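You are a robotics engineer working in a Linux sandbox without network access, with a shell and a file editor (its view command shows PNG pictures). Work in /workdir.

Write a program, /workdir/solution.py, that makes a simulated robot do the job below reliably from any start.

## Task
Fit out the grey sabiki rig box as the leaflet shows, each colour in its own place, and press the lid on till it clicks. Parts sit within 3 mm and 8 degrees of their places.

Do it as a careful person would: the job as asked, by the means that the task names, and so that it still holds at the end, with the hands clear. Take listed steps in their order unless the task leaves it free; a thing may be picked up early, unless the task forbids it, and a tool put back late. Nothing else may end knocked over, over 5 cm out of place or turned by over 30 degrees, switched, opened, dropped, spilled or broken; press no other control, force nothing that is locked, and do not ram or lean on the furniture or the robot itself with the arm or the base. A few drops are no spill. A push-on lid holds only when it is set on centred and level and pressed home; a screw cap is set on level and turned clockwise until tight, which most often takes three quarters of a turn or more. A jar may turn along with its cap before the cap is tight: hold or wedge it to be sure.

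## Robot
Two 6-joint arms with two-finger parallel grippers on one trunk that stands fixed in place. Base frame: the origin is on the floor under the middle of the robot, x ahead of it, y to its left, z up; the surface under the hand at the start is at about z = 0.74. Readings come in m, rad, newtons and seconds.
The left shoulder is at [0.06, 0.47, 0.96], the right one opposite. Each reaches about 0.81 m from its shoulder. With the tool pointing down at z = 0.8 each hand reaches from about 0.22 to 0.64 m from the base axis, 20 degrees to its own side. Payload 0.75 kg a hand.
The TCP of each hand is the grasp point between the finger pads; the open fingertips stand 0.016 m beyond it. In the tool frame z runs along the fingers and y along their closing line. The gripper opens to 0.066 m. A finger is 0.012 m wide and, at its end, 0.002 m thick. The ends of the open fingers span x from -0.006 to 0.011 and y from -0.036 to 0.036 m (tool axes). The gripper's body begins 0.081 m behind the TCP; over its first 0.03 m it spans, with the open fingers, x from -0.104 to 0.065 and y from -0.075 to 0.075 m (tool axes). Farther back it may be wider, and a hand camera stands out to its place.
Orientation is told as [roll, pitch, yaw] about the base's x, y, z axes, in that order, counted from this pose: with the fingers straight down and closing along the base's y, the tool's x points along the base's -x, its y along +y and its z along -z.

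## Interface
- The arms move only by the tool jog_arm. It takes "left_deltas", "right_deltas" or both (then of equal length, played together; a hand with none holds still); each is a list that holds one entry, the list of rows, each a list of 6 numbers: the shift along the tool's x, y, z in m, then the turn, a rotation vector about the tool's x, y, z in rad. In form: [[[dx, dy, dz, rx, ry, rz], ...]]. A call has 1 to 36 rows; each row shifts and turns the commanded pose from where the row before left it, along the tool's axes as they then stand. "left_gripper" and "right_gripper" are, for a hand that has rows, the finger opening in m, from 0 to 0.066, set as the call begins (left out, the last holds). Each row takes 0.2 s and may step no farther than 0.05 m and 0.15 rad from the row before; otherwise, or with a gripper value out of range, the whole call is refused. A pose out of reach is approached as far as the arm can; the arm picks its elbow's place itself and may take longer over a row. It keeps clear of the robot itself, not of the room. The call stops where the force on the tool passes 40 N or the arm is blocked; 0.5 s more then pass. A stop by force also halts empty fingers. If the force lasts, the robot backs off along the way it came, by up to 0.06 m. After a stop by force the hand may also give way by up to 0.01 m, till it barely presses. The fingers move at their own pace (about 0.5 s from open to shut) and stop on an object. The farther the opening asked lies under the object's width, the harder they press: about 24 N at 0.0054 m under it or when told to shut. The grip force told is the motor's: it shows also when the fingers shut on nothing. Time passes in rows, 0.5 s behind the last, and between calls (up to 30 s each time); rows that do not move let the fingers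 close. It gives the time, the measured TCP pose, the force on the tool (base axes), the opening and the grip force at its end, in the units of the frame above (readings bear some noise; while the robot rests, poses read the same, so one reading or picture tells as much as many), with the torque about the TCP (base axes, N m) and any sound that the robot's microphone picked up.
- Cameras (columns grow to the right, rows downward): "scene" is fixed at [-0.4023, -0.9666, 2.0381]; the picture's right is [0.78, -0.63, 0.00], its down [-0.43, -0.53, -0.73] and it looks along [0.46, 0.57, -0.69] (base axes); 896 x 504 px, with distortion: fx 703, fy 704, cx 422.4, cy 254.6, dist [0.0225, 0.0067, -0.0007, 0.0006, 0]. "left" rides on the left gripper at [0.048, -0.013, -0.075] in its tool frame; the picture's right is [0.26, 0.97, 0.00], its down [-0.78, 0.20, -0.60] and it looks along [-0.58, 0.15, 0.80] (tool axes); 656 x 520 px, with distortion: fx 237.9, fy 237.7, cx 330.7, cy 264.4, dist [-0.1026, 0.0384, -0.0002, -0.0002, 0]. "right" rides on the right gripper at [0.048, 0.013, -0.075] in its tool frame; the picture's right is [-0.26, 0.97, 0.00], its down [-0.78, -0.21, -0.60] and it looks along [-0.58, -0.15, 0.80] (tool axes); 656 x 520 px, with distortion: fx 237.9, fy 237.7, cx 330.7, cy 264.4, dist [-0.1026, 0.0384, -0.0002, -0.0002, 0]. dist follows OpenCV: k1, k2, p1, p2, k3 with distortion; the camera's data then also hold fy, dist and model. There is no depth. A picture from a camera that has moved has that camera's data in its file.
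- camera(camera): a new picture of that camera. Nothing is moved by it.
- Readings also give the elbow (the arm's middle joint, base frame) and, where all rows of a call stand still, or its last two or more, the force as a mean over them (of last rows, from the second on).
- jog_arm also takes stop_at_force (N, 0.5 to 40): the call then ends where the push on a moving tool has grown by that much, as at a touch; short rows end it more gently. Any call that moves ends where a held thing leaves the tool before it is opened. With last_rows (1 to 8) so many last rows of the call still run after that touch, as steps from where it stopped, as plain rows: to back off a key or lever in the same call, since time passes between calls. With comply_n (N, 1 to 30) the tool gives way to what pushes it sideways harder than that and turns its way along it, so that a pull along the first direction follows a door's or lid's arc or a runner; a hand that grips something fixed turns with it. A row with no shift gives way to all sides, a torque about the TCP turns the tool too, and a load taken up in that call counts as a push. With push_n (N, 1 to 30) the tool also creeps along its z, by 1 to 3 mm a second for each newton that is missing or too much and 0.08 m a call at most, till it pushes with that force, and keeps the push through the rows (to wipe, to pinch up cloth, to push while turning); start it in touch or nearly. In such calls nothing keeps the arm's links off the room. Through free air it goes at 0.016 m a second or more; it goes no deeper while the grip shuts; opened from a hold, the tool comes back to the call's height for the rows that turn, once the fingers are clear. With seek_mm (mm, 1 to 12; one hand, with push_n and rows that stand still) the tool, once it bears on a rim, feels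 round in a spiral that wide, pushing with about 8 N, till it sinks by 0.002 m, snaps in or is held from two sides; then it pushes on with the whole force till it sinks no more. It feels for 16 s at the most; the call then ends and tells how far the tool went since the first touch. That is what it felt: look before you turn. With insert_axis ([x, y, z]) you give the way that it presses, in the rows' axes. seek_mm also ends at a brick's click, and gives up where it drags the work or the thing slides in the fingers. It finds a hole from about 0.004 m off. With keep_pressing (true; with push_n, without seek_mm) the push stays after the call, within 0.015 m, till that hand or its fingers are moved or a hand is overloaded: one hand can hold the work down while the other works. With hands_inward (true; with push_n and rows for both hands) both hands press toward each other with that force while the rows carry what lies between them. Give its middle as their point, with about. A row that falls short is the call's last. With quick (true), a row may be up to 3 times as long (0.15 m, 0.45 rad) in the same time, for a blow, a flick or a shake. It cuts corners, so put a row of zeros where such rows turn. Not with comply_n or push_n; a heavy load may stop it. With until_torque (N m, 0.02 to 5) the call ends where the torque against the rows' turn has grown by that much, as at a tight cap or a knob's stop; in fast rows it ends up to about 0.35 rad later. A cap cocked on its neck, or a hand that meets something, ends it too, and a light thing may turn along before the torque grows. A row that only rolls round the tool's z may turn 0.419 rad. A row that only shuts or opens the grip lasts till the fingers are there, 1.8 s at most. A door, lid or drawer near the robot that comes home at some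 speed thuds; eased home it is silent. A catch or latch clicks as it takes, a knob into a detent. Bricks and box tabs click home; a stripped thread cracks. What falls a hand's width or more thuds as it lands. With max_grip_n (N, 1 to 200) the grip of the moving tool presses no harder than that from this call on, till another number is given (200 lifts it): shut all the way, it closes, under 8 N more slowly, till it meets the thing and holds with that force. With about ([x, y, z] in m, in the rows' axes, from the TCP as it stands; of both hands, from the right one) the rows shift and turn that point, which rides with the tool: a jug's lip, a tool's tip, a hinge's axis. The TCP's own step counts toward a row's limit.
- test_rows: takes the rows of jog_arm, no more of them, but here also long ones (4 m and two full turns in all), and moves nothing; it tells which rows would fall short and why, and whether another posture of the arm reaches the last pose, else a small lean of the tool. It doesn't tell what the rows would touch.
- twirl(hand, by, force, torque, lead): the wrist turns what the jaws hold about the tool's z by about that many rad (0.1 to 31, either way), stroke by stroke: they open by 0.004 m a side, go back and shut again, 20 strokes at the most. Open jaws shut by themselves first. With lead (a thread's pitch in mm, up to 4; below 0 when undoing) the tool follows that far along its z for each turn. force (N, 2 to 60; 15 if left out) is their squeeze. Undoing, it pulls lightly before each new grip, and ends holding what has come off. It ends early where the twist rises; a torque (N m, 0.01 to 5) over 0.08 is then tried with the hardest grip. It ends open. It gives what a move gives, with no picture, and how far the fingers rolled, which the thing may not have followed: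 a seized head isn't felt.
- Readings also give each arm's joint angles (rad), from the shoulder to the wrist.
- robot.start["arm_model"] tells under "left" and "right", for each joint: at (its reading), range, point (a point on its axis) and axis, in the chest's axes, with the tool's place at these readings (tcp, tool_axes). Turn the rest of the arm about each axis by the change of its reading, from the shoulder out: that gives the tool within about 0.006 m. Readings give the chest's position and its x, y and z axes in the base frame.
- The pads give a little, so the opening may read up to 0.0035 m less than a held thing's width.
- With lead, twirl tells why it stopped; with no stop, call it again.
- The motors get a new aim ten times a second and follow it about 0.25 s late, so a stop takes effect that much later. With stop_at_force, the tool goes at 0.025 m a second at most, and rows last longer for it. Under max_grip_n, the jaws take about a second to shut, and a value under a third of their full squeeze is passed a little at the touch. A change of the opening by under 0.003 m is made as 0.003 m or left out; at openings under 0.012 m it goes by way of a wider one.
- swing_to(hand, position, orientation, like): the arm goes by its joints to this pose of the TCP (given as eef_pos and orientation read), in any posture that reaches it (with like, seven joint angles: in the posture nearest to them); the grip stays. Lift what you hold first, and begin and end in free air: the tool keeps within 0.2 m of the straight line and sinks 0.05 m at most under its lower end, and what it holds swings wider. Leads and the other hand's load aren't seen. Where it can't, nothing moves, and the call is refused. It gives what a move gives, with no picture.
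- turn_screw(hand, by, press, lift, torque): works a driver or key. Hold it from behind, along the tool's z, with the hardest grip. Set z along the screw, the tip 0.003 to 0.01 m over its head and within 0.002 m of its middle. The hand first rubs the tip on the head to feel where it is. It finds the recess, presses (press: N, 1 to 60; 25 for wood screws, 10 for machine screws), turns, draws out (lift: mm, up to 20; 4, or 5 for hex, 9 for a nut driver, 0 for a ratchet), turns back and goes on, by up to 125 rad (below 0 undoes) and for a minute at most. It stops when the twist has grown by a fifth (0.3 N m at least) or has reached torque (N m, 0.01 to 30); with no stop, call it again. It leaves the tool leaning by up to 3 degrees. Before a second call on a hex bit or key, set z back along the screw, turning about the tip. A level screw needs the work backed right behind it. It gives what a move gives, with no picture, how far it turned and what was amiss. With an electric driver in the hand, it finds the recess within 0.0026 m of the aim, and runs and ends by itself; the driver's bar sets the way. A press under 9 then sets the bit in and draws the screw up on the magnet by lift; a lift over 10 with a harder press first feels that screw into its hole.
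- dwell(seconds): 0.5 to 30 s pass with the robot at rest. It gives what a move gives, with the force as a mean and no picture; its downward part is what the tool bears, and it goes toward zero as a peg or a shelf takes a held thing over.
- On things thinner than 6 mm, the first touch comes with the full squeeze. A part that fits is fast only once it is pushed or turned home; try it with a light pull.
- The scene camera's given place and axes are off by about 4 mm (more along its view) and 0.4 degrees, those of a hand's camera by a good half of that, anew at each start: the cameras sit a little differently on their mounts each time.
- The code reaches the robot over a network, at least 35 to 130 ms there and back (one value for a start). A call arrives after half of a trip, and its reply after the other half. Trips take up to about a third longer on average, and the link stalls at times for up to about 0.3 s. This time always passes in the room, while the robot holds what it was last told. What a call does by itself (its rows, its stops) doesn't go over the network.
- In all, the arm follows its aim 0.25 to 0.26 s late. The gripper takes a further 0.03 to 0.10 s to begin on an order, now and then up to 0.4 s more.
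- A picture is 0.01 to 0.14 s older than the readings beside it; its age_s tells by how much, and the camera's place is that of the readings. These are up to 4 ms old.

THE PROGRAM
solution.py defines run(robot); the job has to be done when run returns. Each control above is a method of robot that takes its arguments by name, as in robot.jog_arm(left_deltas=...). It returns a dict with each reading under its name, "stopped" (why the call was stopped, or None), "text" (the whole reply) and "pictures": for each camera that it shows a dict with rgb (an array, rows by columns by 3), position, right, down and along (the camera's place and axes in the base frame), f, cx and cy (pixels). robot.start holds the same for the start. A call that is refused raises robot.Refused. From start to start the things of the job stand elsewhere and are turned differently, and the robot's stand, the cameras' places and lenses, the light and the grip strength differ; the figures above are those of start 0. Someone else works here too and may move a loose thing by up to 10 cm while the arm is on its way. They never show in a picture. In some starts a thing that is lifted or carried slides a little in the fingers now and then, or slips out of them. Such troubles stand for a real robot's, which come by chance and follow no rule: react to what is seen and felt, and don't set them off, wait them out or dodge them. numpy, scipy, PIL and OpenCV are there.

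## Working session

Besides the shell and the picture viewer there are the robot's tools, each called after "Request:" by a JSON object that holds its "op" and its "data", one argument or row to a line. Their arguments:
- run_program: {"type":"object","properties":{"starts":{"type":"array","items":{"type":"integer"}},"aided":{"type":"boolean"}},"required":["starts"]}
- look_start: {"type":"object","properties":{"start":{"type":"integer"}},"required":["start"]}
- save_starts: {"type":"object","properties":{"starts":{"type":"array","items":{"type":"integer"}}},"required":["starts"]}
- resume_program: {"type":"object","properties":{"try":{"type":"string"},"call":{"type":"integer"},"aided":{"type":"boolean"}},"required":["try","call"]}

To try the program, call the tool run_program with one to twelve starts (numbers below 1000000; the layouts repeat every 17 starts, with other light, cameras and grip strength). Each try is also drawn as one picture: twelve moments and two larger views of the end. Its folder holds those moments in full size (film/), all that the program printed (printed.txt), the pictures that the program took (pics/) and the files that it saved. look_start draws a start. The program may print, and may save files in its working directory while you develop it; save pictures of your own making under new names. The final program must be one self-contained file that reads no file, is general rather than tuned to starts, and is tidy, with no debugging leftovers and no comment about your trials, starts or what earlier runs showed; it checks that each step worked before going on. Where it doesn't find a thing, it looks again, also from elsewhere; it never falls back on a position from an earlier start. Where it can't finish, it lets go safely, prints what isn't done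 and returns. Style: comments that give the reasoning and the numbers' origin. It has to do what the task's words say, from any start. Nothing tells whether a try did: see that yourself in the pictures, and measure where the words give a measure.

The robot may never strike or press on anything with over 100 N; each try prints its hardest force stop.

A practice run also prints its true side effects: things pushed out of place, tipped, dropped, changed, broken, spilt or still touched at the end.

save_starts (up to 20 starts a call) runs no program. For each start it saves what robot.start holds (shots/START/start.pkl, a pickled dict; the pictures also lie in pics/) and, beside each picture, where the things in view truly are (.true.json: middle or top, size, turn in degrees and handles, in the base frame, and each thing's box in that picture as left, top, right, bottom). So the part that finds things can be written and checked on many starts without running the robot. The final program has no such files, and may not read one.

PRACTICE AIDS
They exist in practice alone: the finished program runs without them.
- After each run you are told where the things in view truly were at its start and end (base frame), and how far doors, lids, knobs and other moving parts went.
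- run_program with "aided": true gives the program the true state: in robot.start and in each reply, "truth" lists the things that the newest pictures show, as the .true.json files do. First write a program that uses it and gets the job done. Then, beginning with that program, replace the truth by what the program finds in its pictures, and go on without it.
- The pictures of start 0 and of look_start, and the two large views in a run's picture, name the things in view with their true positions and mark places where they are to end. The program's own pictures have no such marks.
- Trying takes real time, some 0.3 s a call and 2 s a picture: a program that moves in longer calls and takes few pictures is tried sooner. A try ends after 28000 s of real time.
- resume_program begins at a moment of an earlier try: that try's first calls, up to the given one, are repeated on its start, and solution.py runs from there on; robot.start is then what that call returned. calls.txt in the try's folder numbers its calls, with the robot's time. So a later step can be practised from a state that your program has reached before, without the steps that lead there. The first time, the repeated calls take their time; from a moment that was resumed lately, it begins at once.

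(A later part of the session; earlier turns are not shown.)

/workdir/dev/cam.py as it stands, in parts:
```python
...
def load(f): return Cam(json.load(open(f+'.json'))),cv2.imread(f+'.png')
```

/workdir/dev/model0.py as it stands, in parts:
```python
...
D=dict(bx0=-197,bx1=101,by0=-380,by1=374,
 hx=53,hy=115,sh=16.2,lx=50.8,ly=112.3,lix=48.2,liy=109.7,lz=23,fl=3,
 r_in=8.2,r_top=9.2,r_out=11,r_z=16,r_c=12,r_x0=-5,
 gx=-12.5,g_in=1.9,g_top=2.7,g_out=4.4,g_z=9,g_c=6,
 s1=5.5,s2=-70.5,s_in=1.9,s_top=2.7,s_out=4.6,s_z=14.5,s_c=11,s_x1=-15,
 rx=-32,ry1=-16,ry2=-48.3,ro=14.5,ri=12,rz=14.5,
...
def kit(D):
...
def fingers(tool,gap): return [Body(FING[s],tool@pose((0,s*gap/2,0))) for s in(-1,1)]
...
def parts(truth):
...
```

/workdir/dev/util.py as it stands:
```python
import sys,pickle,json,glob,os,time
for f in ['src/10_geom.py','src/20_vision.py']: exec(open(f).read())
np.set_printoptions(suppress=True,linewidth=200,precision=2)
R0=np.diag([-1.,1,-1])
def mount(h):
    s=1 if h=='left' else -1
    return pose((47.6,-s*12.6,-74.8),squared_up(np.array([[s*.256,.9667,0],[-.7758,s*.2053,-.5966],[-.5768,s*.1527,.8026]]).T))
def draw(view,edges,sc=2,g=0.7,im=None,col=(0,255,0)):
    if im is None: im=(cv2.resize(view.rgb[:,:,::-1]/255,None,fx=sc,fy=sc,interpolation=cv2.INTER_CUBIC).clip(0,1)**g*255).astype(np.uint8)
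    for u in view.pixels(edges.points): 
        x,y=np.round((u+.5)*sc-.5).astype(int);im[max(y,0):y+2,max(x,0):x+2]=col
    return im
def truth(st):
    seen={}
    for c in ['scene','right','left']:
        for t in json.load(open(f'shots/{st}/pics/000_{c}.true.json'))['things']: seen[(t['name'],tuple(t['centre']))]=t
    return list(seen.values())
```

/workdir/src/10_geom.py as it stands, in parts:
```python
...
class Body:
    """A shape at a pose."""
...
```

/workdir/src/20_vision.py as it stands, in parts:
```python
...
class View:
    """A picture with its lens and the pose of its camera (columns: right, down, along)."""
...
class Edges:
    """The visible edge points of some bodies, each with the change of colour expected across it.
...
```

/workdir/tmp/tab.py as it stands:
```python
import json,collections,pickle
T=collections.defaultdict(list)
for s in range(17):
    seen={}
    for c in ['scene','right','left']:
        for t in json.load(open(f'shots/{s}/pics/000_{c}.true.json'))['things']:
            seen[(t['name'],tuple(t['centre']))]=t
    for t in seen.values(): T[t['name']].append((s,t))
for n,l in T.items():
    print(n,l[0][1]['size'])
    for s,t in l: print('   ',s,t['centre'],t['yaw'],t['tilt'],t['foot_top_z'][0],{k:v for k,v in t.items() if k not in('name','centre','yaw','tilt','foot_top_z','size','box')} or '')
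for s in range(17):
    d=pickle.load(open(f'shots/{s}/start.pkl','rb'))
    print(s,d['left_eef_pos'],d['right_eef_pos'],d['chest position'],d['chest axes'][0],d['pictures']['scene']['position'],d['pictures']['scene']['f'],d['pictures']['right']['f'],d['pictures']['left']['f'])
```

```bash
cd /workdir && cat tmp/o16.txt; cat dev/kin.py tmp/explib.py tmp/v.py tmp/z.py tmp/survey.py; python3 tmp/tab.py | head -80
```

```text
20694
0 r 0.49 1761 [-1.4  0.5  0.2] [-3.1 -1.3  0.3] 1.1s
1 r 0.48 1840 [-2.7 -0.   0.6] [-3.3 -1.1 -0.1] 0.9s
2 r 0.48 1871 [-5.4  0.4 -0.1] [-3.1 -2.5  0.1] 0.7s
3 r 0.48 1837 [-4.8  0.1 -1. ] [-3.2 -2.4 -0.1] 0.7s
4 r 0.44 1036 [-2.  -1.8  0.9] [-3.6 -1.1 -0.1] 0.5s
5 r 0.49 1597 [-0.1 -4.4 -0.4] [-2.4 -1.2 -0. ] 0.7s
6 r 0.45 1323 [-0.2 -4.6 -1.9] [-2.2 -0.2 -0.2] 0.6s
7 r 0.42 1449 [ 3.7 -4.6  1.7] [-2.8  0.   0.6] 0.6s
8 r 0.50 1879 [-0.   2.3 -0.3] [-3.2 -0.9  0.3] 0.7s
9 r 0.45 1770 [1.7 2.2 0.8] [-3.  -0.7  0.7] 0.7s
10 r 0.50 1785 [2.8 1.7 0.9] [-2.6 -0.7  0.5] 0.7s
12 r 0.52 1495 [ 3.7 -2.6  0.2] [-2.2 -0.3  0.6] 0.6s
13 r 0.50 1519 [ 3.6 -2.3 -0.1] [-2.2 -0.4  0.4] 0.6s
14 r 0.50 1521 [ 3.5 -2.7  0.3] [-1.9 -0.3  0.8] 0.7s
15 r 0.50 1508 [ 1.5 -4.3  3.6] [-2.6 -1.   0.6] 0.7s
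16 r 0.49 1190 [ 1.2 -5.   3.5] [-2.3 -1.1  0.7] 0.6s
17 r 0.53 1217 [ 0.1 -1.3  2. ] [-2.2 -1.3  0.7] 0.5s
18 r 0.43 819 [-1.5 -1.3  3.2] [-2.4 -1.1  0.8] 0.5s
19 r 0.46 637 [-2.  -1.9  5.5] [-1.8 -0.4  1.2] 0.4s
20 r 0.42 1495 [-2.  -4.8  3. ] [-1.7 -1.1  1.4] 0.5s
21 r 0.52 564 [ 8.2 -5.4  0.2] [-2.7  3.1  0.6] 0.4s
22 r 0.56 761 [2.6 1.9 3.3] [-2.8  0.1  0.8] 0.7s
23 r 0.57 1353 [ 4.9  0.4 -1.6] [-3.3  3.4  0.2] 0.7s
24 r 0.55 785 [ 2.6 11.7  4.2] [-7.6  4.  -1. ] 0.7s
26 r 0.50 1504 [-2.3  2.   5.2] [-3.6 -0.5  0.4] 0.6s
27 r 0.50 1585 [-2.   1.7  5.1] [-3.6 -0.4  0.4] 0.6s
28 r 0.51 1602 [-1.1  1.5  5.1] [-3.4 -0.2  0.5] 0.6s
29 r 0.51 1586 [-0.9  1.3  5. ] [-3.4 -0.2  0.5] 0.5s
30 r 0.50 1652 [-1.6  1.1  5. ] [-3.3 -0.3  0.4] 0.6s
31 r 0.50 1652 [-0.5 -0.4  4.2] [-3.   0.   0.4] 0.5s
33 l 0.37 970 [-0.6  0.3  0.9] [ 0.9 -0.4 -1. ] 0.3s
34 l 0.33 884 [-1.6  1.8 -1. ] [-1.5 -1.6 -1.4] 0.4s
35 l 0.31 825 [-1.5  2.3 -1.5] [-2.4 -2.1 -1.3] 0.4s
36 l 0.38 1247 [ 3.  -0.2  2.6] [ 0.1 -0.3 -1.3] 0.5s
38 l 0.30 1224 [ 5.  -1.9  5.9] [ 1.1  2.6 -1.8] 0.5s
39 l 0.38 1676 [-1.4 -2.5 -3.7] [ 1.3 -0.5 -0.8] 0.5s
40 l 0.32 1416 [ 1.9  1.1 -2.4] [ 0.7  0.2 -1.1] 0.5s
41 l 0.43 1561 [ 0.1  0.6 -3.8] [ 0.6 -0.5 -1.3] 0.5s
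42 l 0.37 1594 [ 5.  -1.  -3.5] [ 0.3 -0.2 -1.1] 0.5s
43 l 0.43 1736 [ 4.6 -0.6 -3.1] [-0.3 -0.4 -0.8] 0.5s
44 l 0.51 1745 [ 2.1 -2.2 -2.4] [-0.5 -1.2 -0.4] 0.5s
45 l 0.39 1261 [ 0.8 -1.4 -1.8] [ 0.7 -0.7 -0.4] 0.4s
46 l 0.46 1691 [-0.6 -1.  -3.4] [ 0.7 -0.2 -1.1] 0.6s
47 l 0.41 1444 [-0.7  0.1 -1.9] [-0.2 -0.5 -1.2] 0.5s
48 l 0.44 1445 [-2.5 -2.9 -2.7] [ 0.1 -0.7 -1.1] 0.5s
49 l 0.45 791 [-0.7 -1.4  0.2] [ 0.7 -0.1 -0.9] 0.4s
50 l 0.53 1399 [-2.  -3.3  0.6] [-0.3  0.1 -1.2] 0.5s
52 l 0.46 1652 [ 2.2 -4.4 -0.5] [-0.7 -0.6 -1. ] 0.5s
53 l 0.48 1802 [ 2.1 -5.4  0. ] [-0.7 -0.5 -0.8] 0.5s
54 l 0.39 1486 [ 2.4 -5.8  0.3] [ 0.8 -0.7 -1.4] 0.7s
57 l 0.43 1582 [4.7 0.8 2.2] [ 1.1  0.4 -1.1] 0.7s
58 l 0.44 1630 [4.5 1.  2. ] [ 1.1  0.3 -1.1] 0.5s
59 l 0.44 1643 [4.7 0.8 2.5] [ 1.2  0.4 -1.2] 0.7s
60 l 0.44 1653 [4.2 0.8 2.2] [ 1.1  0.3 -1.1] 0.7s
61 l 0.44 1667 [2.2 0.3 2.1] [ 1.3 -0.3 -1. ] 0.5s
62 l 0.44 1717 [ 0.6 -0.3  2.1] [ 1.5 -0.8 -0.9] 0.6s
import numpy as np
from scipy.spatial.transform import Rotation as Rot
R0=np.diag([-1.,1,-1])
def rpy(o): return Rot.from_euler('xyz',o).as_matrix()@R0
def rot(v):
    v=np.asarray(v,float);a=np.linalg.norm(v)
    if a<1e-12: return np.eye(3)
    x,y,z=v/a;K=np.array([[0,-z,y],[z,0,-x],[-y,x,0]])
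    return np.eye(3)+np.sin(a)*K+(1-np.cos(a))*K@K
def logr(R): return Rot.from_matrix(R).as_rotvec()
IDX=[0,1,3,4,5,6]
class Kin:
    def __init__(s,start,h):
        m=start['arm_model'][h];C=np.array(start['chest axes']).T;c=np.array(start['chest position'])
        s.q0=np.array(m['at'])[IDX];s.pt=np.array(m['point'])[IDX]@C.T+c;ax=np.array(m['axis'])[IDX]@C.T;s.ax=ax/np.linalg.norm(ax,axis=1)[:,None]
        s.tcp=C@m['tcp']+c;u,_,vt=np.linalg.svd(C@np.array(m['tool_axes']).T);s.R=u@vt;s.rng=np.array(m['range'])[IDX]
    def fk(s,q,jac=False):
        R=np.eye(3);t=np.zeros(3);A=[];P=[]
        for i in range(6):
            A.append(R@s.ax[i]);P.append(R@s.pt[i]+t)
            Q=rot(s.ax[i]*(q[i]-s.q0[i]));t=t+R@(s.pt[i]-Q@s.pt[i]);R=R@Q
        p=R@s.tcp+t
        if not jac: return p,R@s.R
        A=np.array(A);P=np.array(P)
        return p,R@s.R,np.vstack([np.cross(A,p-P).T,A.T]),A,P
    def ik(s,p,R,q):
        q=np.array(q,float)
        for _ in range(100):
            a,B,J,_,_=s.fk(q,True);e=np.r_[p-a,logr(R@B.T)]
            if np.abs(e).max()<1e-6: break
            d=np.linalg.solve(J.T@J+1e-6*np.eye(6),J.T@e);q+=d*min(1,0.2/np.abs(d).max());q[2]=max(q[2],0.2)
        return q
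import numpy as np
from scipy.spatial.transform import Rotation as Rot
R0=np.diag([-1.,1,-1])
def rpy(o): return Rot.from_euler('xyz',o).as_matrix()@R0
def rot(v):
    v=np.asarray(v,float);a=np.linalg.norm(v)
    if a<1e-12: return np.eye(3)
    x,y,z=v/a;K=np.array([[0,-z,y],[z,0,-x],[-y,x,0]])
    return np.eye(3)+np.sin(a)*K+(1-np.cos(a))*K@K
def logr(R): return Rot.from_matrix(R).as_rotvec()
IDX=[0,1,3,4,5,6]
class Kin:
    def __init__(s,start,h):
        m=start['arm_model'][h];C=np.array(start['chest axes']).T;c=np.array(start['chest position'])
        s.q0=np.array(m['at'])[IDX];s.pt=np.array(m['point'])[IDX]@C.T+c;ax=np.array(m['axis'])[IDX]@C.T;s.ax=ax/np.linalg.norm(ax,axis=1)[:,None]
        s.tcp=C@m['tcp']+c;u,_,vt=np.linalg.svd(C@np.array(m['tool_axes']).T);s.R=u@vt;s.rng=np.array(m['range'])[IDX]
    def fk(s,q,jac=False):
        R=np.eye(3);t=np.zeros(3);A=[];P=[]
        for i in range(6):
            A.append(R@s.ax[i]);P.append(R@s.pt[i]+t)
            Q=rot(s.ax[i]*(q[i]-s.q0[i]));t=t+R@(s.pt[i]-Q@s.pt[i]);R=R@Q
        p=R@s.tcp+t
        if not jac: return p,R@s.R
        A=np.array(A);P=np.array(P)
        return p,R@s.R,np.vstack([np.cross(A,p-P).T,A.T]),A,P
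    def ik(s,p,R,q):
        q=np.array(q,float)
        for _ in range(100):
            a,B,J,_,_=s.fk(q,True);e=np.r_[p-a,logr(R@B.T)]
            if np.abs(e).max()<1e-6: break
            d=np.linalg.solve(J.T@J+1e-6*np.eye(6),J.T@e);q+=d*min(1,0.2/np.abs(d).max());q[2]=max(q[2],0.2)
        return q
import pickle,time
LOG=[]
class Arm:
    def __init__(s,robot,h):
        s.r=robot;s.h=h;s.p=np.array(robot.start[h+'_eef_pos']);s.R=rpy(robot.start[h+'_orientation'])
        s.sh=np.array([0.06,0.47 if h=='left' else -0.47,0.96]);s.k=Kin(robot.start,h);s.yaw=0
    def pose(s,p,yaw,tilt=0):
        p=np.array(p,float);u=p-s.sh;u[2]=0;u/=np.linalg.norm(u)
        while True:
            R=rot(np.cross(u,[0,0,1])*tilt)@rot([0,0,yaw])@R0
            if np.linalg.norm(p-0.2*R[:,2]-s.sh)<0.592: return R
            tilt+=0.02
    def at(s,p,yaw=0,tilt=0,**kw):
        if abs(yaw-s.yaw)>2.5: s.at((s.p+p)/2+[0,0,0.02],(yaw+s.yaw)/2,tilt,pic=False)
        s.yaw=yaw
        return s.go(p,s.pose(p,yaw,tilt),**kw)
    def go(s,p,R,step=0.04,pic=True,hold=0,grip=None,tag='',**kw):
        p=np.array(p,float)
        rv=logr(s.R.T@R)
        n=int(max(1,np.ceil(np.linalg.norm(p-s.p)/step),np.ceil(np.linalg.norm(rv)/0.14)))
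        rows=[];Rc=s.R
        for i in range(n):
            rows.append(list(Rc.T@(p-s.p)/n)+list(rv/n));Rc=Rc@rot(rv/n)
        rows+=[[0]*6]*hold
        if grip is not None: kw[s.h+'_gripper']=grip
        r=s.r.jog_arm(**{s.h+'_deltas':[rows]},**kw)
        s.p,s.R=p,R
        if pic: r['pictures']=s.r.camera(camera=s.h)['pictures']
        r['cmd']=(s.h,p,R);r['tag']=tag
        if r['stopped']: print(p,r['stopped'])
        LOG.append(r)
        return r
import sys,cv2,numpy as np
# usage: v.py out scale cols files...
out,sc,cols=sys.argv[1],float(sys.argv[2]),int(sys.argv[3])
ims=[]
for f in sys.argv[4:]:
    crop=None
    if '@' in f: f,c=f.split('@');crop=list(map(int,c.split(',')))
    im=cv2.imread(f)
    if crop: im=im[crop[1]:crop[3],crop[0]:crop[2]]
    im=cv2.resize(im,None,fx=sc,fy=sc,interpolation=cv2.INTER_CUBIC if sc>1 else cv2.INTER_AREA)
    cv2.putText(im,f.split('/')[-1][:-4],(5,18),0,0.55,(0,255,255),1,cv2.LINE_AA)
    ims.append(im)
h=max(i.shape[0] for i in ims);w=max(i.shape[1] for i in ims)
ims=[cv2.copyMakeBorder(i,0,h-i.shape[0],0,w-i.shape[1],0) for i in ims]
while len(ims)%cols: ims.append(np.zeros_like(ims[0]))
cv2.imwrite(out,np.vstack([np.hstack(ims[i:i+cols]) for i in range(0,len(ims),cols)]))
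import sys,cv2,numpy as np
# zoom with grid: z.py file x0 y0 x1 y1 scale gamma
f=sys.argv[1];x0,y0,x1,y1=map(int,sys.argv[2:6]);sc=int(sys.argv[6]);g=float(sys.argv[7]) if len(sys.argv)>7 else 1
im=cv2.imread(f)[y0:y1,x0:x1].astype(np.float32)/255
im=cv2.resize(im,None,fx=sc,fy=sc,interpolation=cv2.INTER_CUBIC).clip(0,1)
im=(im**g*255).astype(np.uint8)
st=20 if sc<6 else 10
for x in range((x0+st-1)//st*st,x1,st):
    X=int((x-x0+.5)*sc);cv2.line(im,(X,0),(X,8),(0,255,255));cv2.putText(im,str(x),(X-12,20),0,0.4,(0,255,255),1)
    for y in range((y0+st-1)//st*st,y1,st): cv2.circle(im,(X,int((y-y0+.5)*sc)),1,(0,255,255),-1)
for y in range((y0+st-1)//st*st,y1,st):
    Y=int((y-y0+.5)*sc);cv2.putText(im,str(y),(0,Y+4),0,0.4,(0,255,255),1)
cv2.imwrite(sys.argv[8] if len(sys.argv)>8 else 'tmp/a.png',im)
import numpy as np
from scipy.spatial.transform import Rotation as Rot
R0=np.diag([-1.,1,-1])
def rpy(o): return Rot.from_euler('xyz',o).as_matrix()@R0
def rot(v):
    v=np.asarray(v,float);a=np.linalg.norm(v)
    if a<1e-12: return np.eye(3)
    x,y,z=v/a;K=np.array([[0,-z,y],[z,0,-x],[-y,x,0]])
    return np.eye(3)+np.sin(a)*K+(1-np.cos(a))*K@K
def logr(R): return Rot.from_matrix(R).as_rotvec()
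IDX=[0,1,3,4,5,6]
class Kin:
    def __init__(s,start,h):
        m=start['arm_model'][h];C=np.array(start['chest axes']).T;c=np.array(start['chest position'])
        s.q0=np.array(m['at'])[IDX];s.pt=np.array(m['point'])[IDX]@C.T+c;ax=np.array(m['axis'])[IDX]@C.T;s.ax=ax/np.linalg.norm(ax,axis=1)[:,None]
        s.tcp=C@m['tcp']+c;u,_,vt=np.linalg.svd(C@np.array(m['tool_axes']).T);s.R=u@vt;s.rng=np.array(m['range'])[IDX]
    def fk(s,q,jac=False):
        R=np.eye(3);t=np.zeros(3);A=[];P=[]
        for i in range(6):
            A.append(R@s.ax[i]);P.append(R@s.pt[i]+t)
            Q=rot(s.ax[i]*(q[i]-s.q0[i]));t=t+R@(s.pt[i]-Q@s.pt[i]);R=R@Q
        p=R@s.tcp+t
        if not jac: return p,R@s.R
        A=np.array(A);P=np.array(P)
        return p,R@s.R,np.vstack([np.cross(A,p-P).T,A.T]),A,P
    def ik(s,p,R,q):
        q=np.array(q,float)
        for _ in range(100):
            a,B,J,_,_=s.fk(q,True);e=np.r_[p-a,logr(R@B.T)]
            if np.abs(e).max()<1e-6: break
            d=np.linalg.solve(J.T@J+1e-6*np.eye(6),J.T@e);q+=d*min(1,0.2/np.abs(d).max());q[2]=max(q[2],0.2)
        return q
import pickle,time
LOG=[]
class Arm:
    def __init__(s,robot,h):
        s.r=robot;s.h=h;s.p=np.array(robot.start[h+'_eef_pos']);s.R=rpy(robot.start[h+'_orientation'])
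        s.sh=np.array([0.06,0.47 if h=='left' else -0.47,0.96]);s.k=Kin(robot.start,h);s.yaw=0
    def pose(s,p,yaw,tilt=0):
        p=np.array(p,float);u=p-s.sh;u[2]=0;u/=np.linalg.norm(u)
        while True:
            R=rot(np.cross(u,[0,0,1])*tilt)@rot([0,0,yaw])@R0
            if np.linalg.norm(p-0.2*R[:,2]-s.sh)<0.592: return R
            tilt+=0.02
    def at(s,p,yaw=0,tilt=0,**kw):
        if abs(yaw-s.yaw)>2.5: s.at((s.p+p)/2+[0,0,0.02],(yaw+s.yaw)/2,tilt,pic=False)
        s.yaw=yaw
        return s.go(p,s.pose(p,yaw,tilt),**kw)
    def go(s,p,R,step=0.04,pic=True,hold=0,grip=None,tag='',**kw):
        p=np.array(p,float)
        rv=logr(s.R.T@R)
        n=int(max(1,np.ceil(np.linalg.norm(p-s.p)/step),np.ceil(np.linalg.norm(rv)/0.14)))
        rows=[];Rc=s.R
        for i in range(n):
            rows.append(list(Rc.T@(p-s.p)/n)+list(rv/n));Rc=Rc@rot(rv/n)
        rows+=[[0]*6]*hold
        if grip is not None: kw[s.h+'_gripper']=grip
        r=s.r.jog_arm(**{s.h+'_deltas':[rows]},**kw)
        s.p,s.R=p,R
        if pic: r['pictures']=s.r.camera(camera=s.h)['pictures']
        r['cmd']=(s.h,p,R);r['tag']=tag
        if r['stopped']: print(p,r['stopped'])
        LOG.append(r)
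        return r
def run(robot):
    L,R=Arm(robot,'left'),Arm(robot,'right')
    A=lambda a,*x,**k: a.at(*x,hold=1,**k)
    for p,y in [((.47,-.08,.86),0),((.50,-.07,.84),0),((.53,-.06,.84),0),((.50,-.01,.84),0),((.47,-.03,.85),.8),((.46,0,.84),1.57),((.50,-.03,.84),1.57),((.48,-.09,.86),1.57),((.48,-.05,.85),-.8),((.48,-.1,.84),-1.57),((.45,-.06,.86),-1.57)]: A(R,p,y)
    for p,y in [((.46,-.05,.88),3.0),((.46,-.01,.87),3.0),((.42,-.05,.87),3.0)]: A(R,p,y,0.3)
    for p,y in [((.38,-.06,.87),1.57),((.34,-.05,.83),1.57),((.36,-.03,.83),0),((.37,-.16,.85),0),((.36,-.25,.85),0),((.48,-.24,.87),0),((.52,-.2,.88),0.8),((.5,-.27,.88),-1.2),((.56,-.2,.86),0),((.56,-.3,.86),0)]: A(R,p,y)
    A(R,(.40,-.3,.95),0,pic=False)
    for g in (.066,.05,.035,.022,.012,0.):
        R.go(R.p,R.R,grip=g,hold=3,tag='fing')
    R.go(R.p,R.R,grip=.066,hold=1,pic=False)
    for p,y in [((.36,.26,.85),0),((.39,.24,.83),0),((.39,.30,.83),0),((.33,.22,.85),-1.57),((.33,.3,.85),1.57),((.47,.3,.86),1.57),((.5,.32,.86),0),((.52,.2,.86),0),((.47,.2,.86),-1.57),((.48,.12,.86),-1.57),((.48,.03,.85),-1.57),((.47,.06,.84),-.7),((.53,.09,.84),0),((.5,.1,.84),0),((.47,.1,.85),1.2),((.37,.08,.84),0),((.36,.1,.85),1.2)]: A(L,p,y)
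    for p,y in [((.46,.08,.88),-3.0),((.46,.03,.88),-3.0),((.44,.25,.88),-3.0)]: A(L,p,y,0.3)
    A(L,(.40,.3,.95),0,pic=False)
    for g in (.066,.05,.035,.022,.012,0.):
        L.go(L.p,L.R,grip=g,hold=3,tag='fing')
    pickle.dump(LOG,open('log.pkl','wb'))
sinker rack [0.092, 0.03, 0.03]
    0 [0.323, 0.031, 0.773] 87.0 0 0.758 
    1 [0.34, 0.135, 0.773] -90.0 0 0.758 
    2 [0.328, 0.04, 0.773] -24.0 0 0.758 
    3 [0.318, 0.052, 0.773] 171.0 0 0.758 
    4 [0.327, 0.063, 0.773] -177.0 0 0.758 
    5 [0.34, 0.085, 0.773] -90.0 0 0.758 
    6 [0.351, 0.075, 0.773] -95.0 0 0.758 
    7 [0.388, 0.02, 0.773] 92.0 0 0.758 
    8 [0.34, 0.135, 0.773] -90.0 0 0.758 
    9 [0.38, 0.062, 0.773] -78.0 0 0.758 
    10 [0.322, 0.134, 0.773] 46.0 0 0.758 
    11 [0.319, 0.053, 0.773] 6.0 0 0.758 
    12 [0.381, 0.059, 0.773] -68.0 0 0.758 
    13 [0.34, 0.085, 0.773] -90.0 0 0.758 
    14 [0.34, 0.085, 0.773] -90.0 0 0.758 
    15 [0.39, 0.135, 0.773] -90.0 0 0.758 
    16 [0.34, 0.085, 0.773] -90.0 0 0.758 
thinnest pencil sinker [0.01, 0.01, 0.043]
    0 [0.325, 0.19, 0.783] -90.0 0 0.761 
    1 [0.325, 0.29, 0.783] -90.0 0 0.761 
    2 [0.325, 0.24, 0.783] -90.0 0 0.761 
    3 [0.325, 0.24, 0.783] -90.0 0 0.761 
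    4 [0.325, 0.24, 0.783] -90.0 0 0.761 
    5 [0.325, 0.24, 0.783] -90.0 0 0.761 
    6 [0.325, 0.24, 0.783] -90.0 0 0.761 
    7 [0.325, 0.24, 0.783] -90.0 0 0.761 
    8 [0.325, 0.29, 0.783] -90.0 0 0.761 
    9 [0.325, 0.24, 0.783] -90.0 0 0.761 
    10 [0.325, 0.29, 0.783] -90.0 0 0.761 
    11 [0.325, 0.24, 0.783] -90.0 0 0.761 
    12 [0.325, 0.24, 0.783] -90.0 0 0.761 
    13 [0.325, 0.24, 0.783] -90.0 0 0.761 
    14 [0.325, 0.24, 0.783] -90.0 0 0.761 
    15 [0.375, 0.29, 0.783] -90.0 0 0.761 
    16 [0.325, 0.24, 0.783] -90.0 0 0.761 
thin pencil sinker [0.012, 0.012, 0.043]
    0 [0.325, 0.27, 0.783] -90.0 0 0.761 
    1 [0.325, 0.37, 0.783] -90.0 0 0.761 
    2 [0.325, 0.32, 0.783] -90.0 0 0.761 
    3 [0.325, 0.32, 0.783] -90.0 0 0.761 
    4 [0.325, 0.32, 0.783] -90.0 0 0.761 
    5 [0.325, 0.32, 0.783] -90.0 0 0.761 
    6 [0.325, 0.32, 0.783] -90.0 0 0.761 
    7 [0.325, 0.32, 0.783] -90.0 0 0.761 
    8 [0.325, 0.37, 0.783] -90.0 0 0.761 
    9 [0.325, 0.32, 0.783] -90.0 0 0.761 
    10 [0.325, 0.37, 0.783] -90.0 0 0.761 
    11 [0.325, 0.32, 0.783] -90.0 0 0.761 
    12 [0.325, 0.32, 0.783] -90.0 0 0.761 
    13 [0.325, 0.32, 0.783] -90.0 0 0.761 
    14 [0.325, 0.32, 0.783] -90.0 0 0.761 
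    15 [0.375, 0.37, 0.783] -90.0 0 0.761 
    16 [0.325, 0.32, 0.783] -90.0 0 0.761 
thick pencil sinker [0.014, 0.014, 0.043]
    0 [0.325, 0.15, 0.783] -90.0 0 0.761 
    1 [0.325, 0.25, 0.783] -90.0 0 0.761 
    2 [0.325, 0.2, 0.783] -90.0 0 0.761 
    3 [0.325, 0.2, 0.783] -90.0 0 0.761 
    4 [0.325, 0.2, 0.783] -90.0 0 0.761 
    5 [0.325, 0.2, 0.783] -90.0 0 0.761 
    6 [0.325, 0.2, 0.783] -90.0 0 0.761 
    7 [0.325, 0.2, 0.783] -90.0 0 0.761 
    8 [0.325, 0.25, 0.783] -90.0 0 0.761 
    9 [0.325, 0.2, 0.783] -90.0 0 0.761 
    10 [0.325, 0.25, 0.783] -90.0 0 0.761 
    11 [0.325, 0.2, 0.783] -90.0 0 0.761 
    12 [0.325, 0.2, 0.783] -90.0 0 0.761 
    13 [0.325, 0.2, 0.783] -90.0 0 0.761 
    14 [0.325, 0.2, 0.783] -90.0 0 0.761 
    15 [0.375, 0.25, 0.783] -90.0 0 0.761 
    16 [0.325, 0.2, 0.783] -90.0 0 0.761 
thickest pencil sinker [0.016, 0.016, 0.043]
    0 [0.325, 0.23, 0.783] -90.0 0 0.761 
    1 [0.325, 0.33, 0.783] -90.0 0 0.761 
    2 [0.325, 0.28, 0.783] -90.0 0 0.761 
    3 [0.325, 0.28, 0.783] -90.0 0 0.761 
    4 [0.325, 0.28, 0.783] -90.0 0 0.761 
    5 [0.325, 0.28, 0.783] -90.0 0 0.761 
    6 [0.325, 0.28, 0.783] -90.0 0 0.761 
```

View /workdir/start0/pics/000_scene.png

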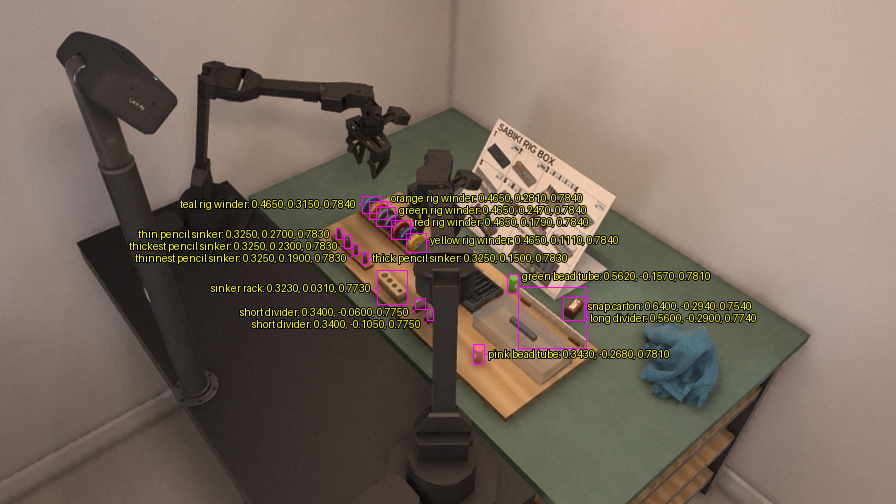

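```bash
cd /workdir && cat > dev/ov.py <<'EOF'
exec(open('dev/util.py').read());exec(open('dev/model0.py').read())
if os.path.exists('dev/D.json'): D.update(json.load(open('dev/D.json')))
K=Body(kit(D))
run=sys.argv[1];R={o['i']:o for o in pickle.load(open(f'tmp/reg_{run}.pkl','rb'))}
ims=[]
for a in sys.argv[2:]:
    o=R[int(a)];h=o['h'];v=View(o['r']['pictures'][h]);v.pose=o['tool']@mount(h);B=parts(truth(o['st']))
    F=fingers(o['tool'],o['r'][h+'_finger_gap']*1000)
    e=Edges(v,[K]+list(B.values())+F,[],4000)
    ims.append(draw(v,e,2))
cv2.imwrite('tmp/a.png',np.hstack(ims))
EOF
export OMP_NUM_THREADS=1 OPENBLAS_NUM_THREADS=1; python3 dev/ov.py 005_start13 2; ls runs/005_start13/pics | head -8; python3 tmp/tab.py | sed -n '/tube/,$p' | head -130 | awk '{print}' | head -60
```

```text
000_left.json
000_left.png
000_right.json
000_right.png
000_scene.json
000_scene.png
002_right.json
002_right.png
green bead tube [0.022, 0.022, 0.047]
    0 [0.562, -0.157, 0.781] 79.0 0 0.758 
    1 [0.318, -0.162, 0.781] -38.0 0 0.758 
    2 [0.32, -0.171, 0.781] 0.0 0 0.758 
    3 [0.615, -0.215, 0.751] 71.0 90 0.739 
    4 [0.611, -0.258, 0.763] -140.0 0 0.74 
    5 [0.58, -0.009, 0.781] -176.0 0 0.758 
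    6 [0.606, -0.225, 0.763] 88.0 0 0.74 
    7 [0.317, -0.097, 0.781] -87.0 0 0.758 
    8 [0.324, -0.128, 0.781] 10.0 0 0.758 
    9 [0.35, -0.153, 0.781] 69.0 0 0.758 
    10 [0.602, -0.208, 0.763] 2.0 0 0.74 
    11 [0.335, -0.19, 0.781] -90.0 0 0.758 
    12 [0.353, -0.224, 0.781] 72.0 0 0.758 
    13 [0.364, -0.159, 0.781] 25.0 0 0.758 
    14 [0.335, -0.133, 0.781] 31.0 0 0.758 
    15 [0.419, -0.093, 0.781] -19.0 0 0.758 
    16 [0.615, -0.144, 0.751] 100.0 90 0.736 
pink bead tube [0.022, 0.022, 0.047]
    0 [0.343, -0.268, 0.781] -171.0 0 0.758 
    1 [0.372, -0.164, 0.781] -87.0 0 0.758 
    2 [0.573, 0.06, 0.781] 85.0 0 0.758 
    3 [0.388, -0.086, 0.781] 53.0 0 0.758 
    4 [0.61, -0.077, 0.751] -72.0 90 0.738 
    5 [0.392, -0.046, 0.781] -4.0 0 0.758 
    6 [0.358, -0.081, 0.781] 178.0 0 0.758 
    7 [0.357, -0.115, 0.781] -143.0 0 0.758 
    8 [0.564, 0.101, 0.781] 34.0 0 0.758 
    9 [0.376, -0.22, 0.781] 177.0 0 0.758 
    10 [0.395, 0.009, 0.781] 103.0 0 0.758 
    11 [0.352, -0.087, 0.781] -23.0 0 0.758 
    12 [0.372, -0.124, 0.781] -136.0 0 0.758 
    13 [0.388, 0.063, 0.781] -6.0 0 0.758 
    14 [0.384, 0.087, 0.781] 61.0 0 0.758 
    15 [0.447, 0.073, 0.781] 91.0 0 0.758 
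    16 [0.358, -0.108, 0.781] 129.0 0 0.758 
snap carton [0.027, 0.029, 0.048]
    0 [0.64, -0.294, 0.754] 102.0 90 0.74 
    1 [0.567, -0.044, 0.782] -113.0 0 0.758 
    2 [0.368, -0.157, 0.782] 12.0 0 0.758 
    3 [0.33, -0.114, 0.782] -69.0 0 0.758 
    4 [0.316, -0.241, 0.782] -24.0 0 0.758 
    5 [0.353, -0.179, 0.782] -116.0 0 0.758 
    6 [0.368, -0.203, 0.782] -64.0 0 0.758 
    7 [0.351, -0.248, 0.782] -155.0 0 0.758 
    8 [0.331, -0.083, 0.782] -105.0 0 0.758 
    9 [0.385, -0.03, 0.782] -2.0 0 0.758 
    10 [0.343, -0.116, 0.782] 159.0 0 0.758 
    11 [0.352, -0.253, 0.782] -58.0 0 0.758 
    12 [0.567, -0.047, 0.782] -13.0 0 0.758 
    13 [0.365, -0.268, 0.782] 59.0 0 0.758 
    14 [0.341, -0.087, 0.782] 94.0 0 0.758 
    15 [0.418, -0.145, 0.782] -167.0 0 0.758 
    16 [0.356, -0.222, 0.782] -123.0 0 0.758 
red rig winder [0.053, 0.053, 0.015]
    0 [0.465, 0.179, 0.784] 0.0 90 0.758 
    1 [0.465, 0.279, 0.784] 0.0 90 0.758 
    2 [0.465, 0.229, 0.784] 0.0 90 0.758 
    3 [0.465, 0.229, 0.784] 0.0 90 0.758 
    4 [0.465, 0.229, 0.784] 0.0 90 0.758 
```

View /workdir/tmp/a.png

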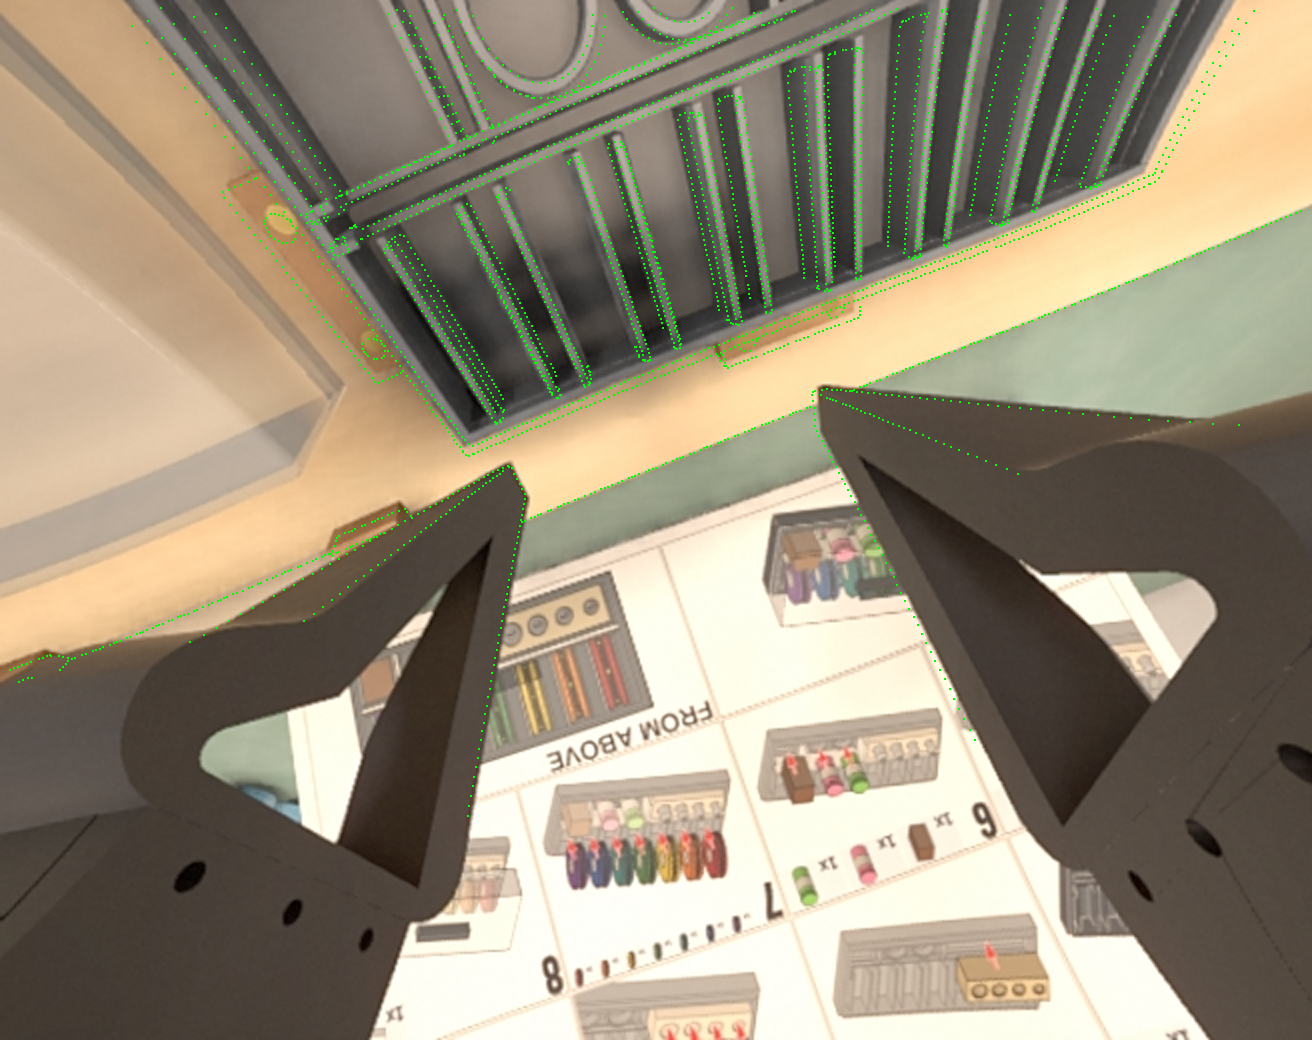

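```bash
cd /workdir && python3 - <<'EOF'
import pickle,cv2,numpy as np
for run in ['005_start13','005_start16']:
    L=pickle.load(open(f'runs/{run}/log.pkl','rb'))
    import os;os.makedirs(f'tmp/s{run[-2:]}',exist_ok=True)
    for i,r in enumerate(L):
        if r['pictures']:
            h=r['cmd'][0];cv2.imwrite(f'tmp/s{run[-2:]}/{i}.png',r['pictures'][h]['rgb'][:,:,::-1])
EOF
python3 tmp/v.py tmp/a.png 0.6 4 $(for i in 0 1 4 5 7 9 12 14 15 16 17 18 19 20 21 22; do echo tmp/s16/$i.png; done)
```

```text
(no output)
```

View /workdir/tmp/a.png

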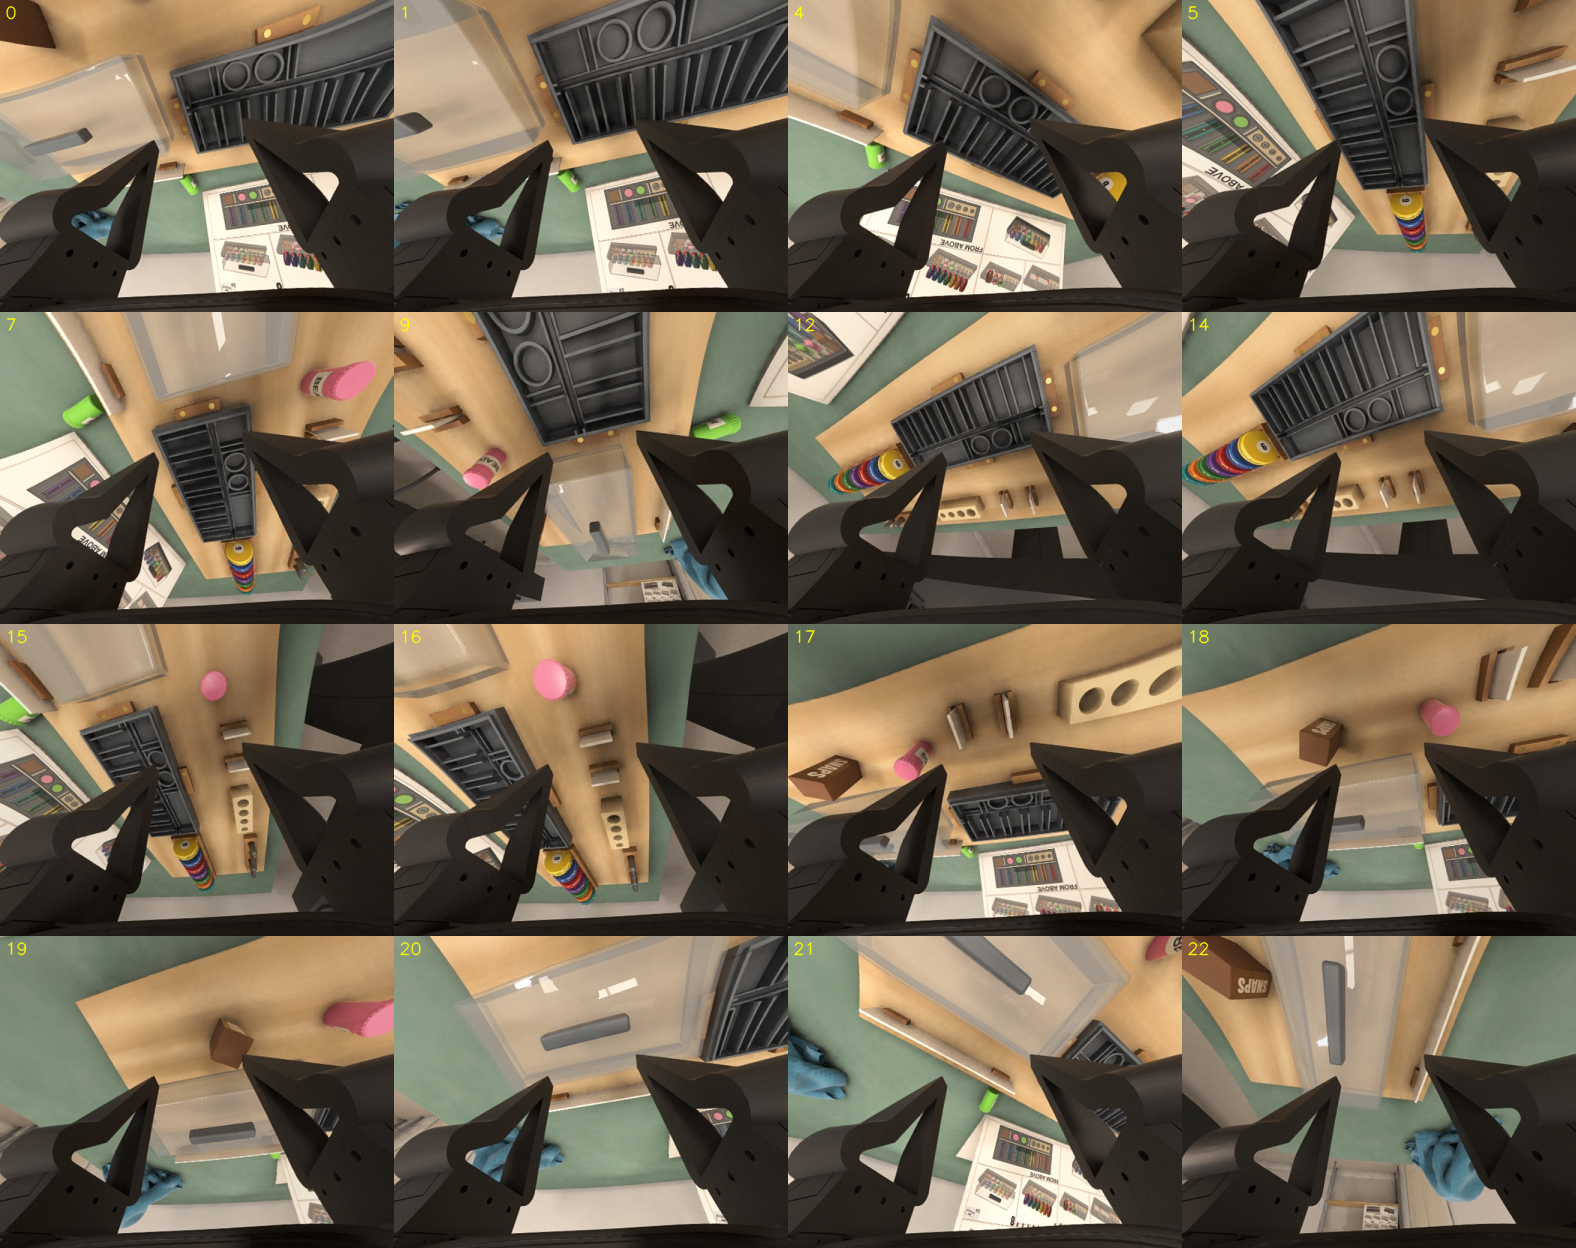

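```bash
cd /workdir && python3 tmp/v.py tmp/a.png 0.8 3 $(for i in 33 34 36 38 39 40 41 42 49; do echo tmp/s16/$i.png; done)
```

```text
(no output)
```

View /workdir/tmp/a.png

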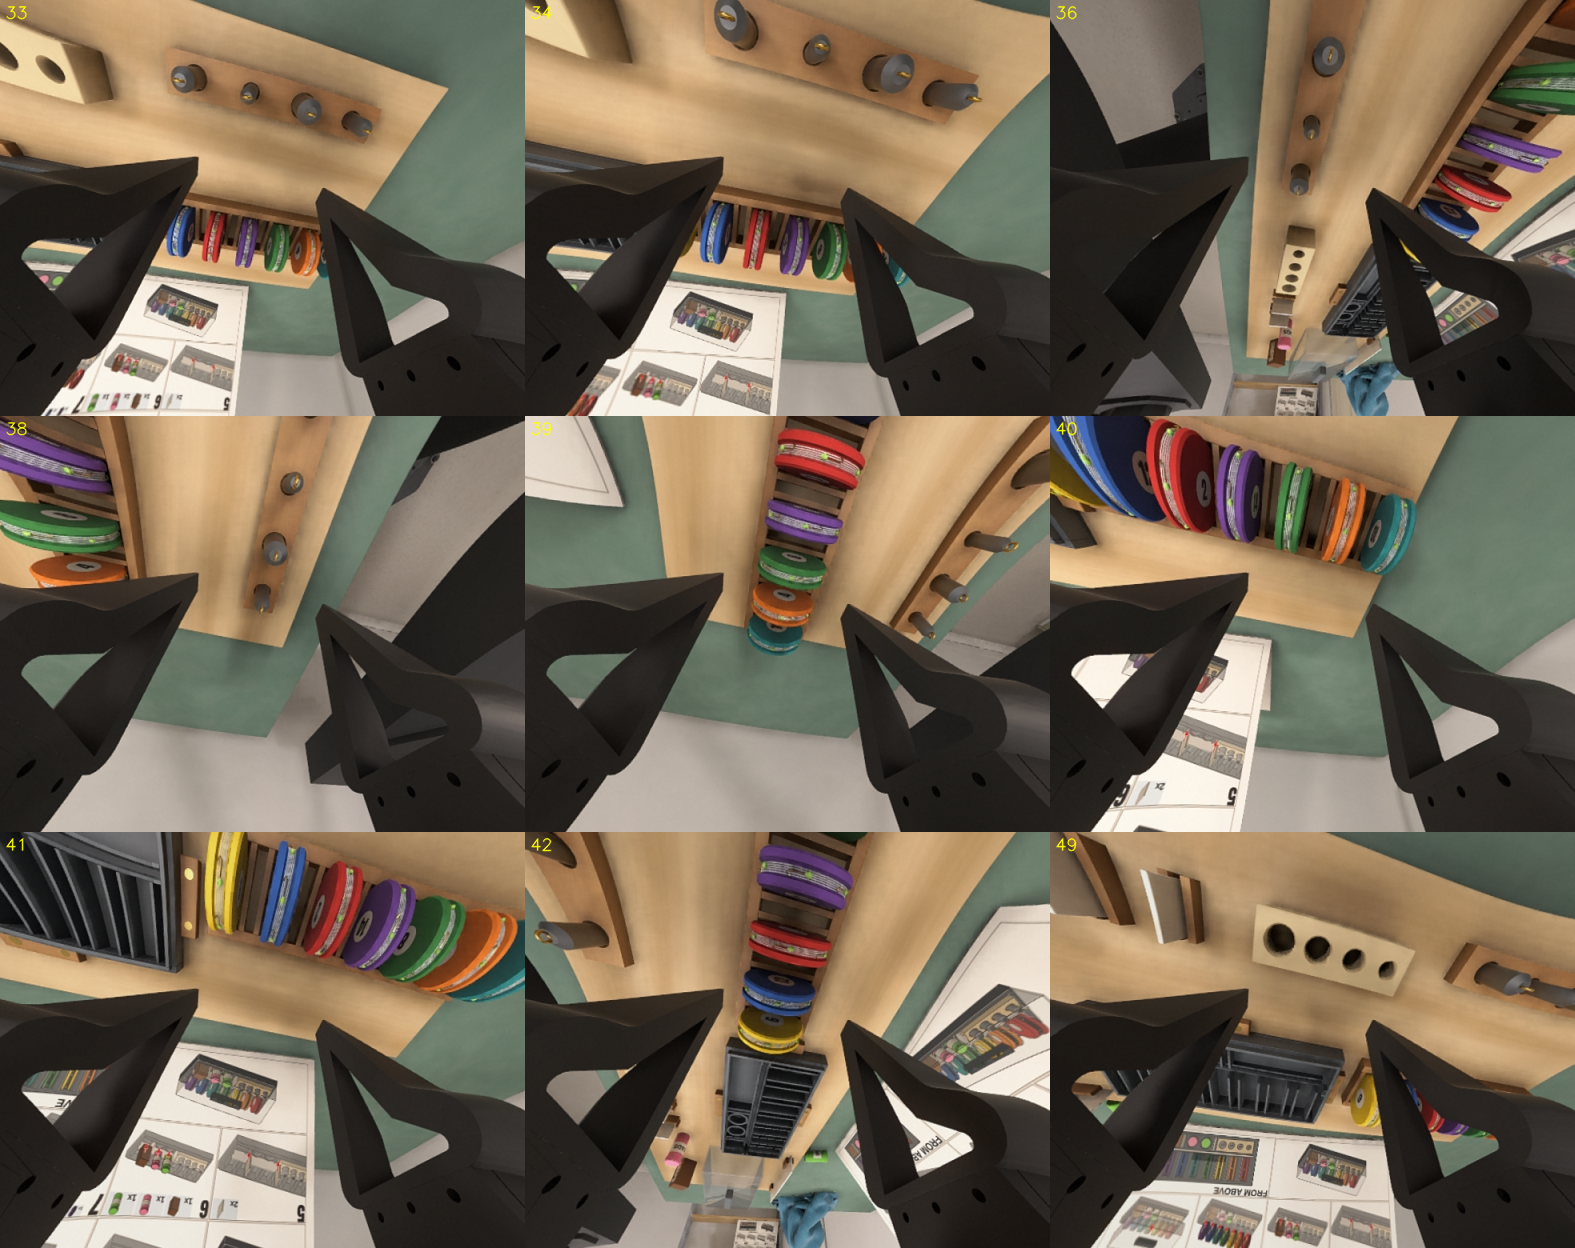

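```bash
cd /workdir && python3 tmp/v.py tmp/a.png 3.2 2 tmp/s16/41.png@230,0,470,180 tmp/s16/39.png@420,0,656,290 tmp/s16/49.png@100,20,340,200 tmp/s16/49.png@300,80,656,220 && python3 tmp/v.py tmp/b.png 3.2 2  tmp/s16/34.png@200,0,440,150 tmp/s16/34.png@400,30,640,180 tmp/s16/40.png@230,20,470,220 tmp/s16/7.png@440,30,656,230
```

```text
(no output)
```

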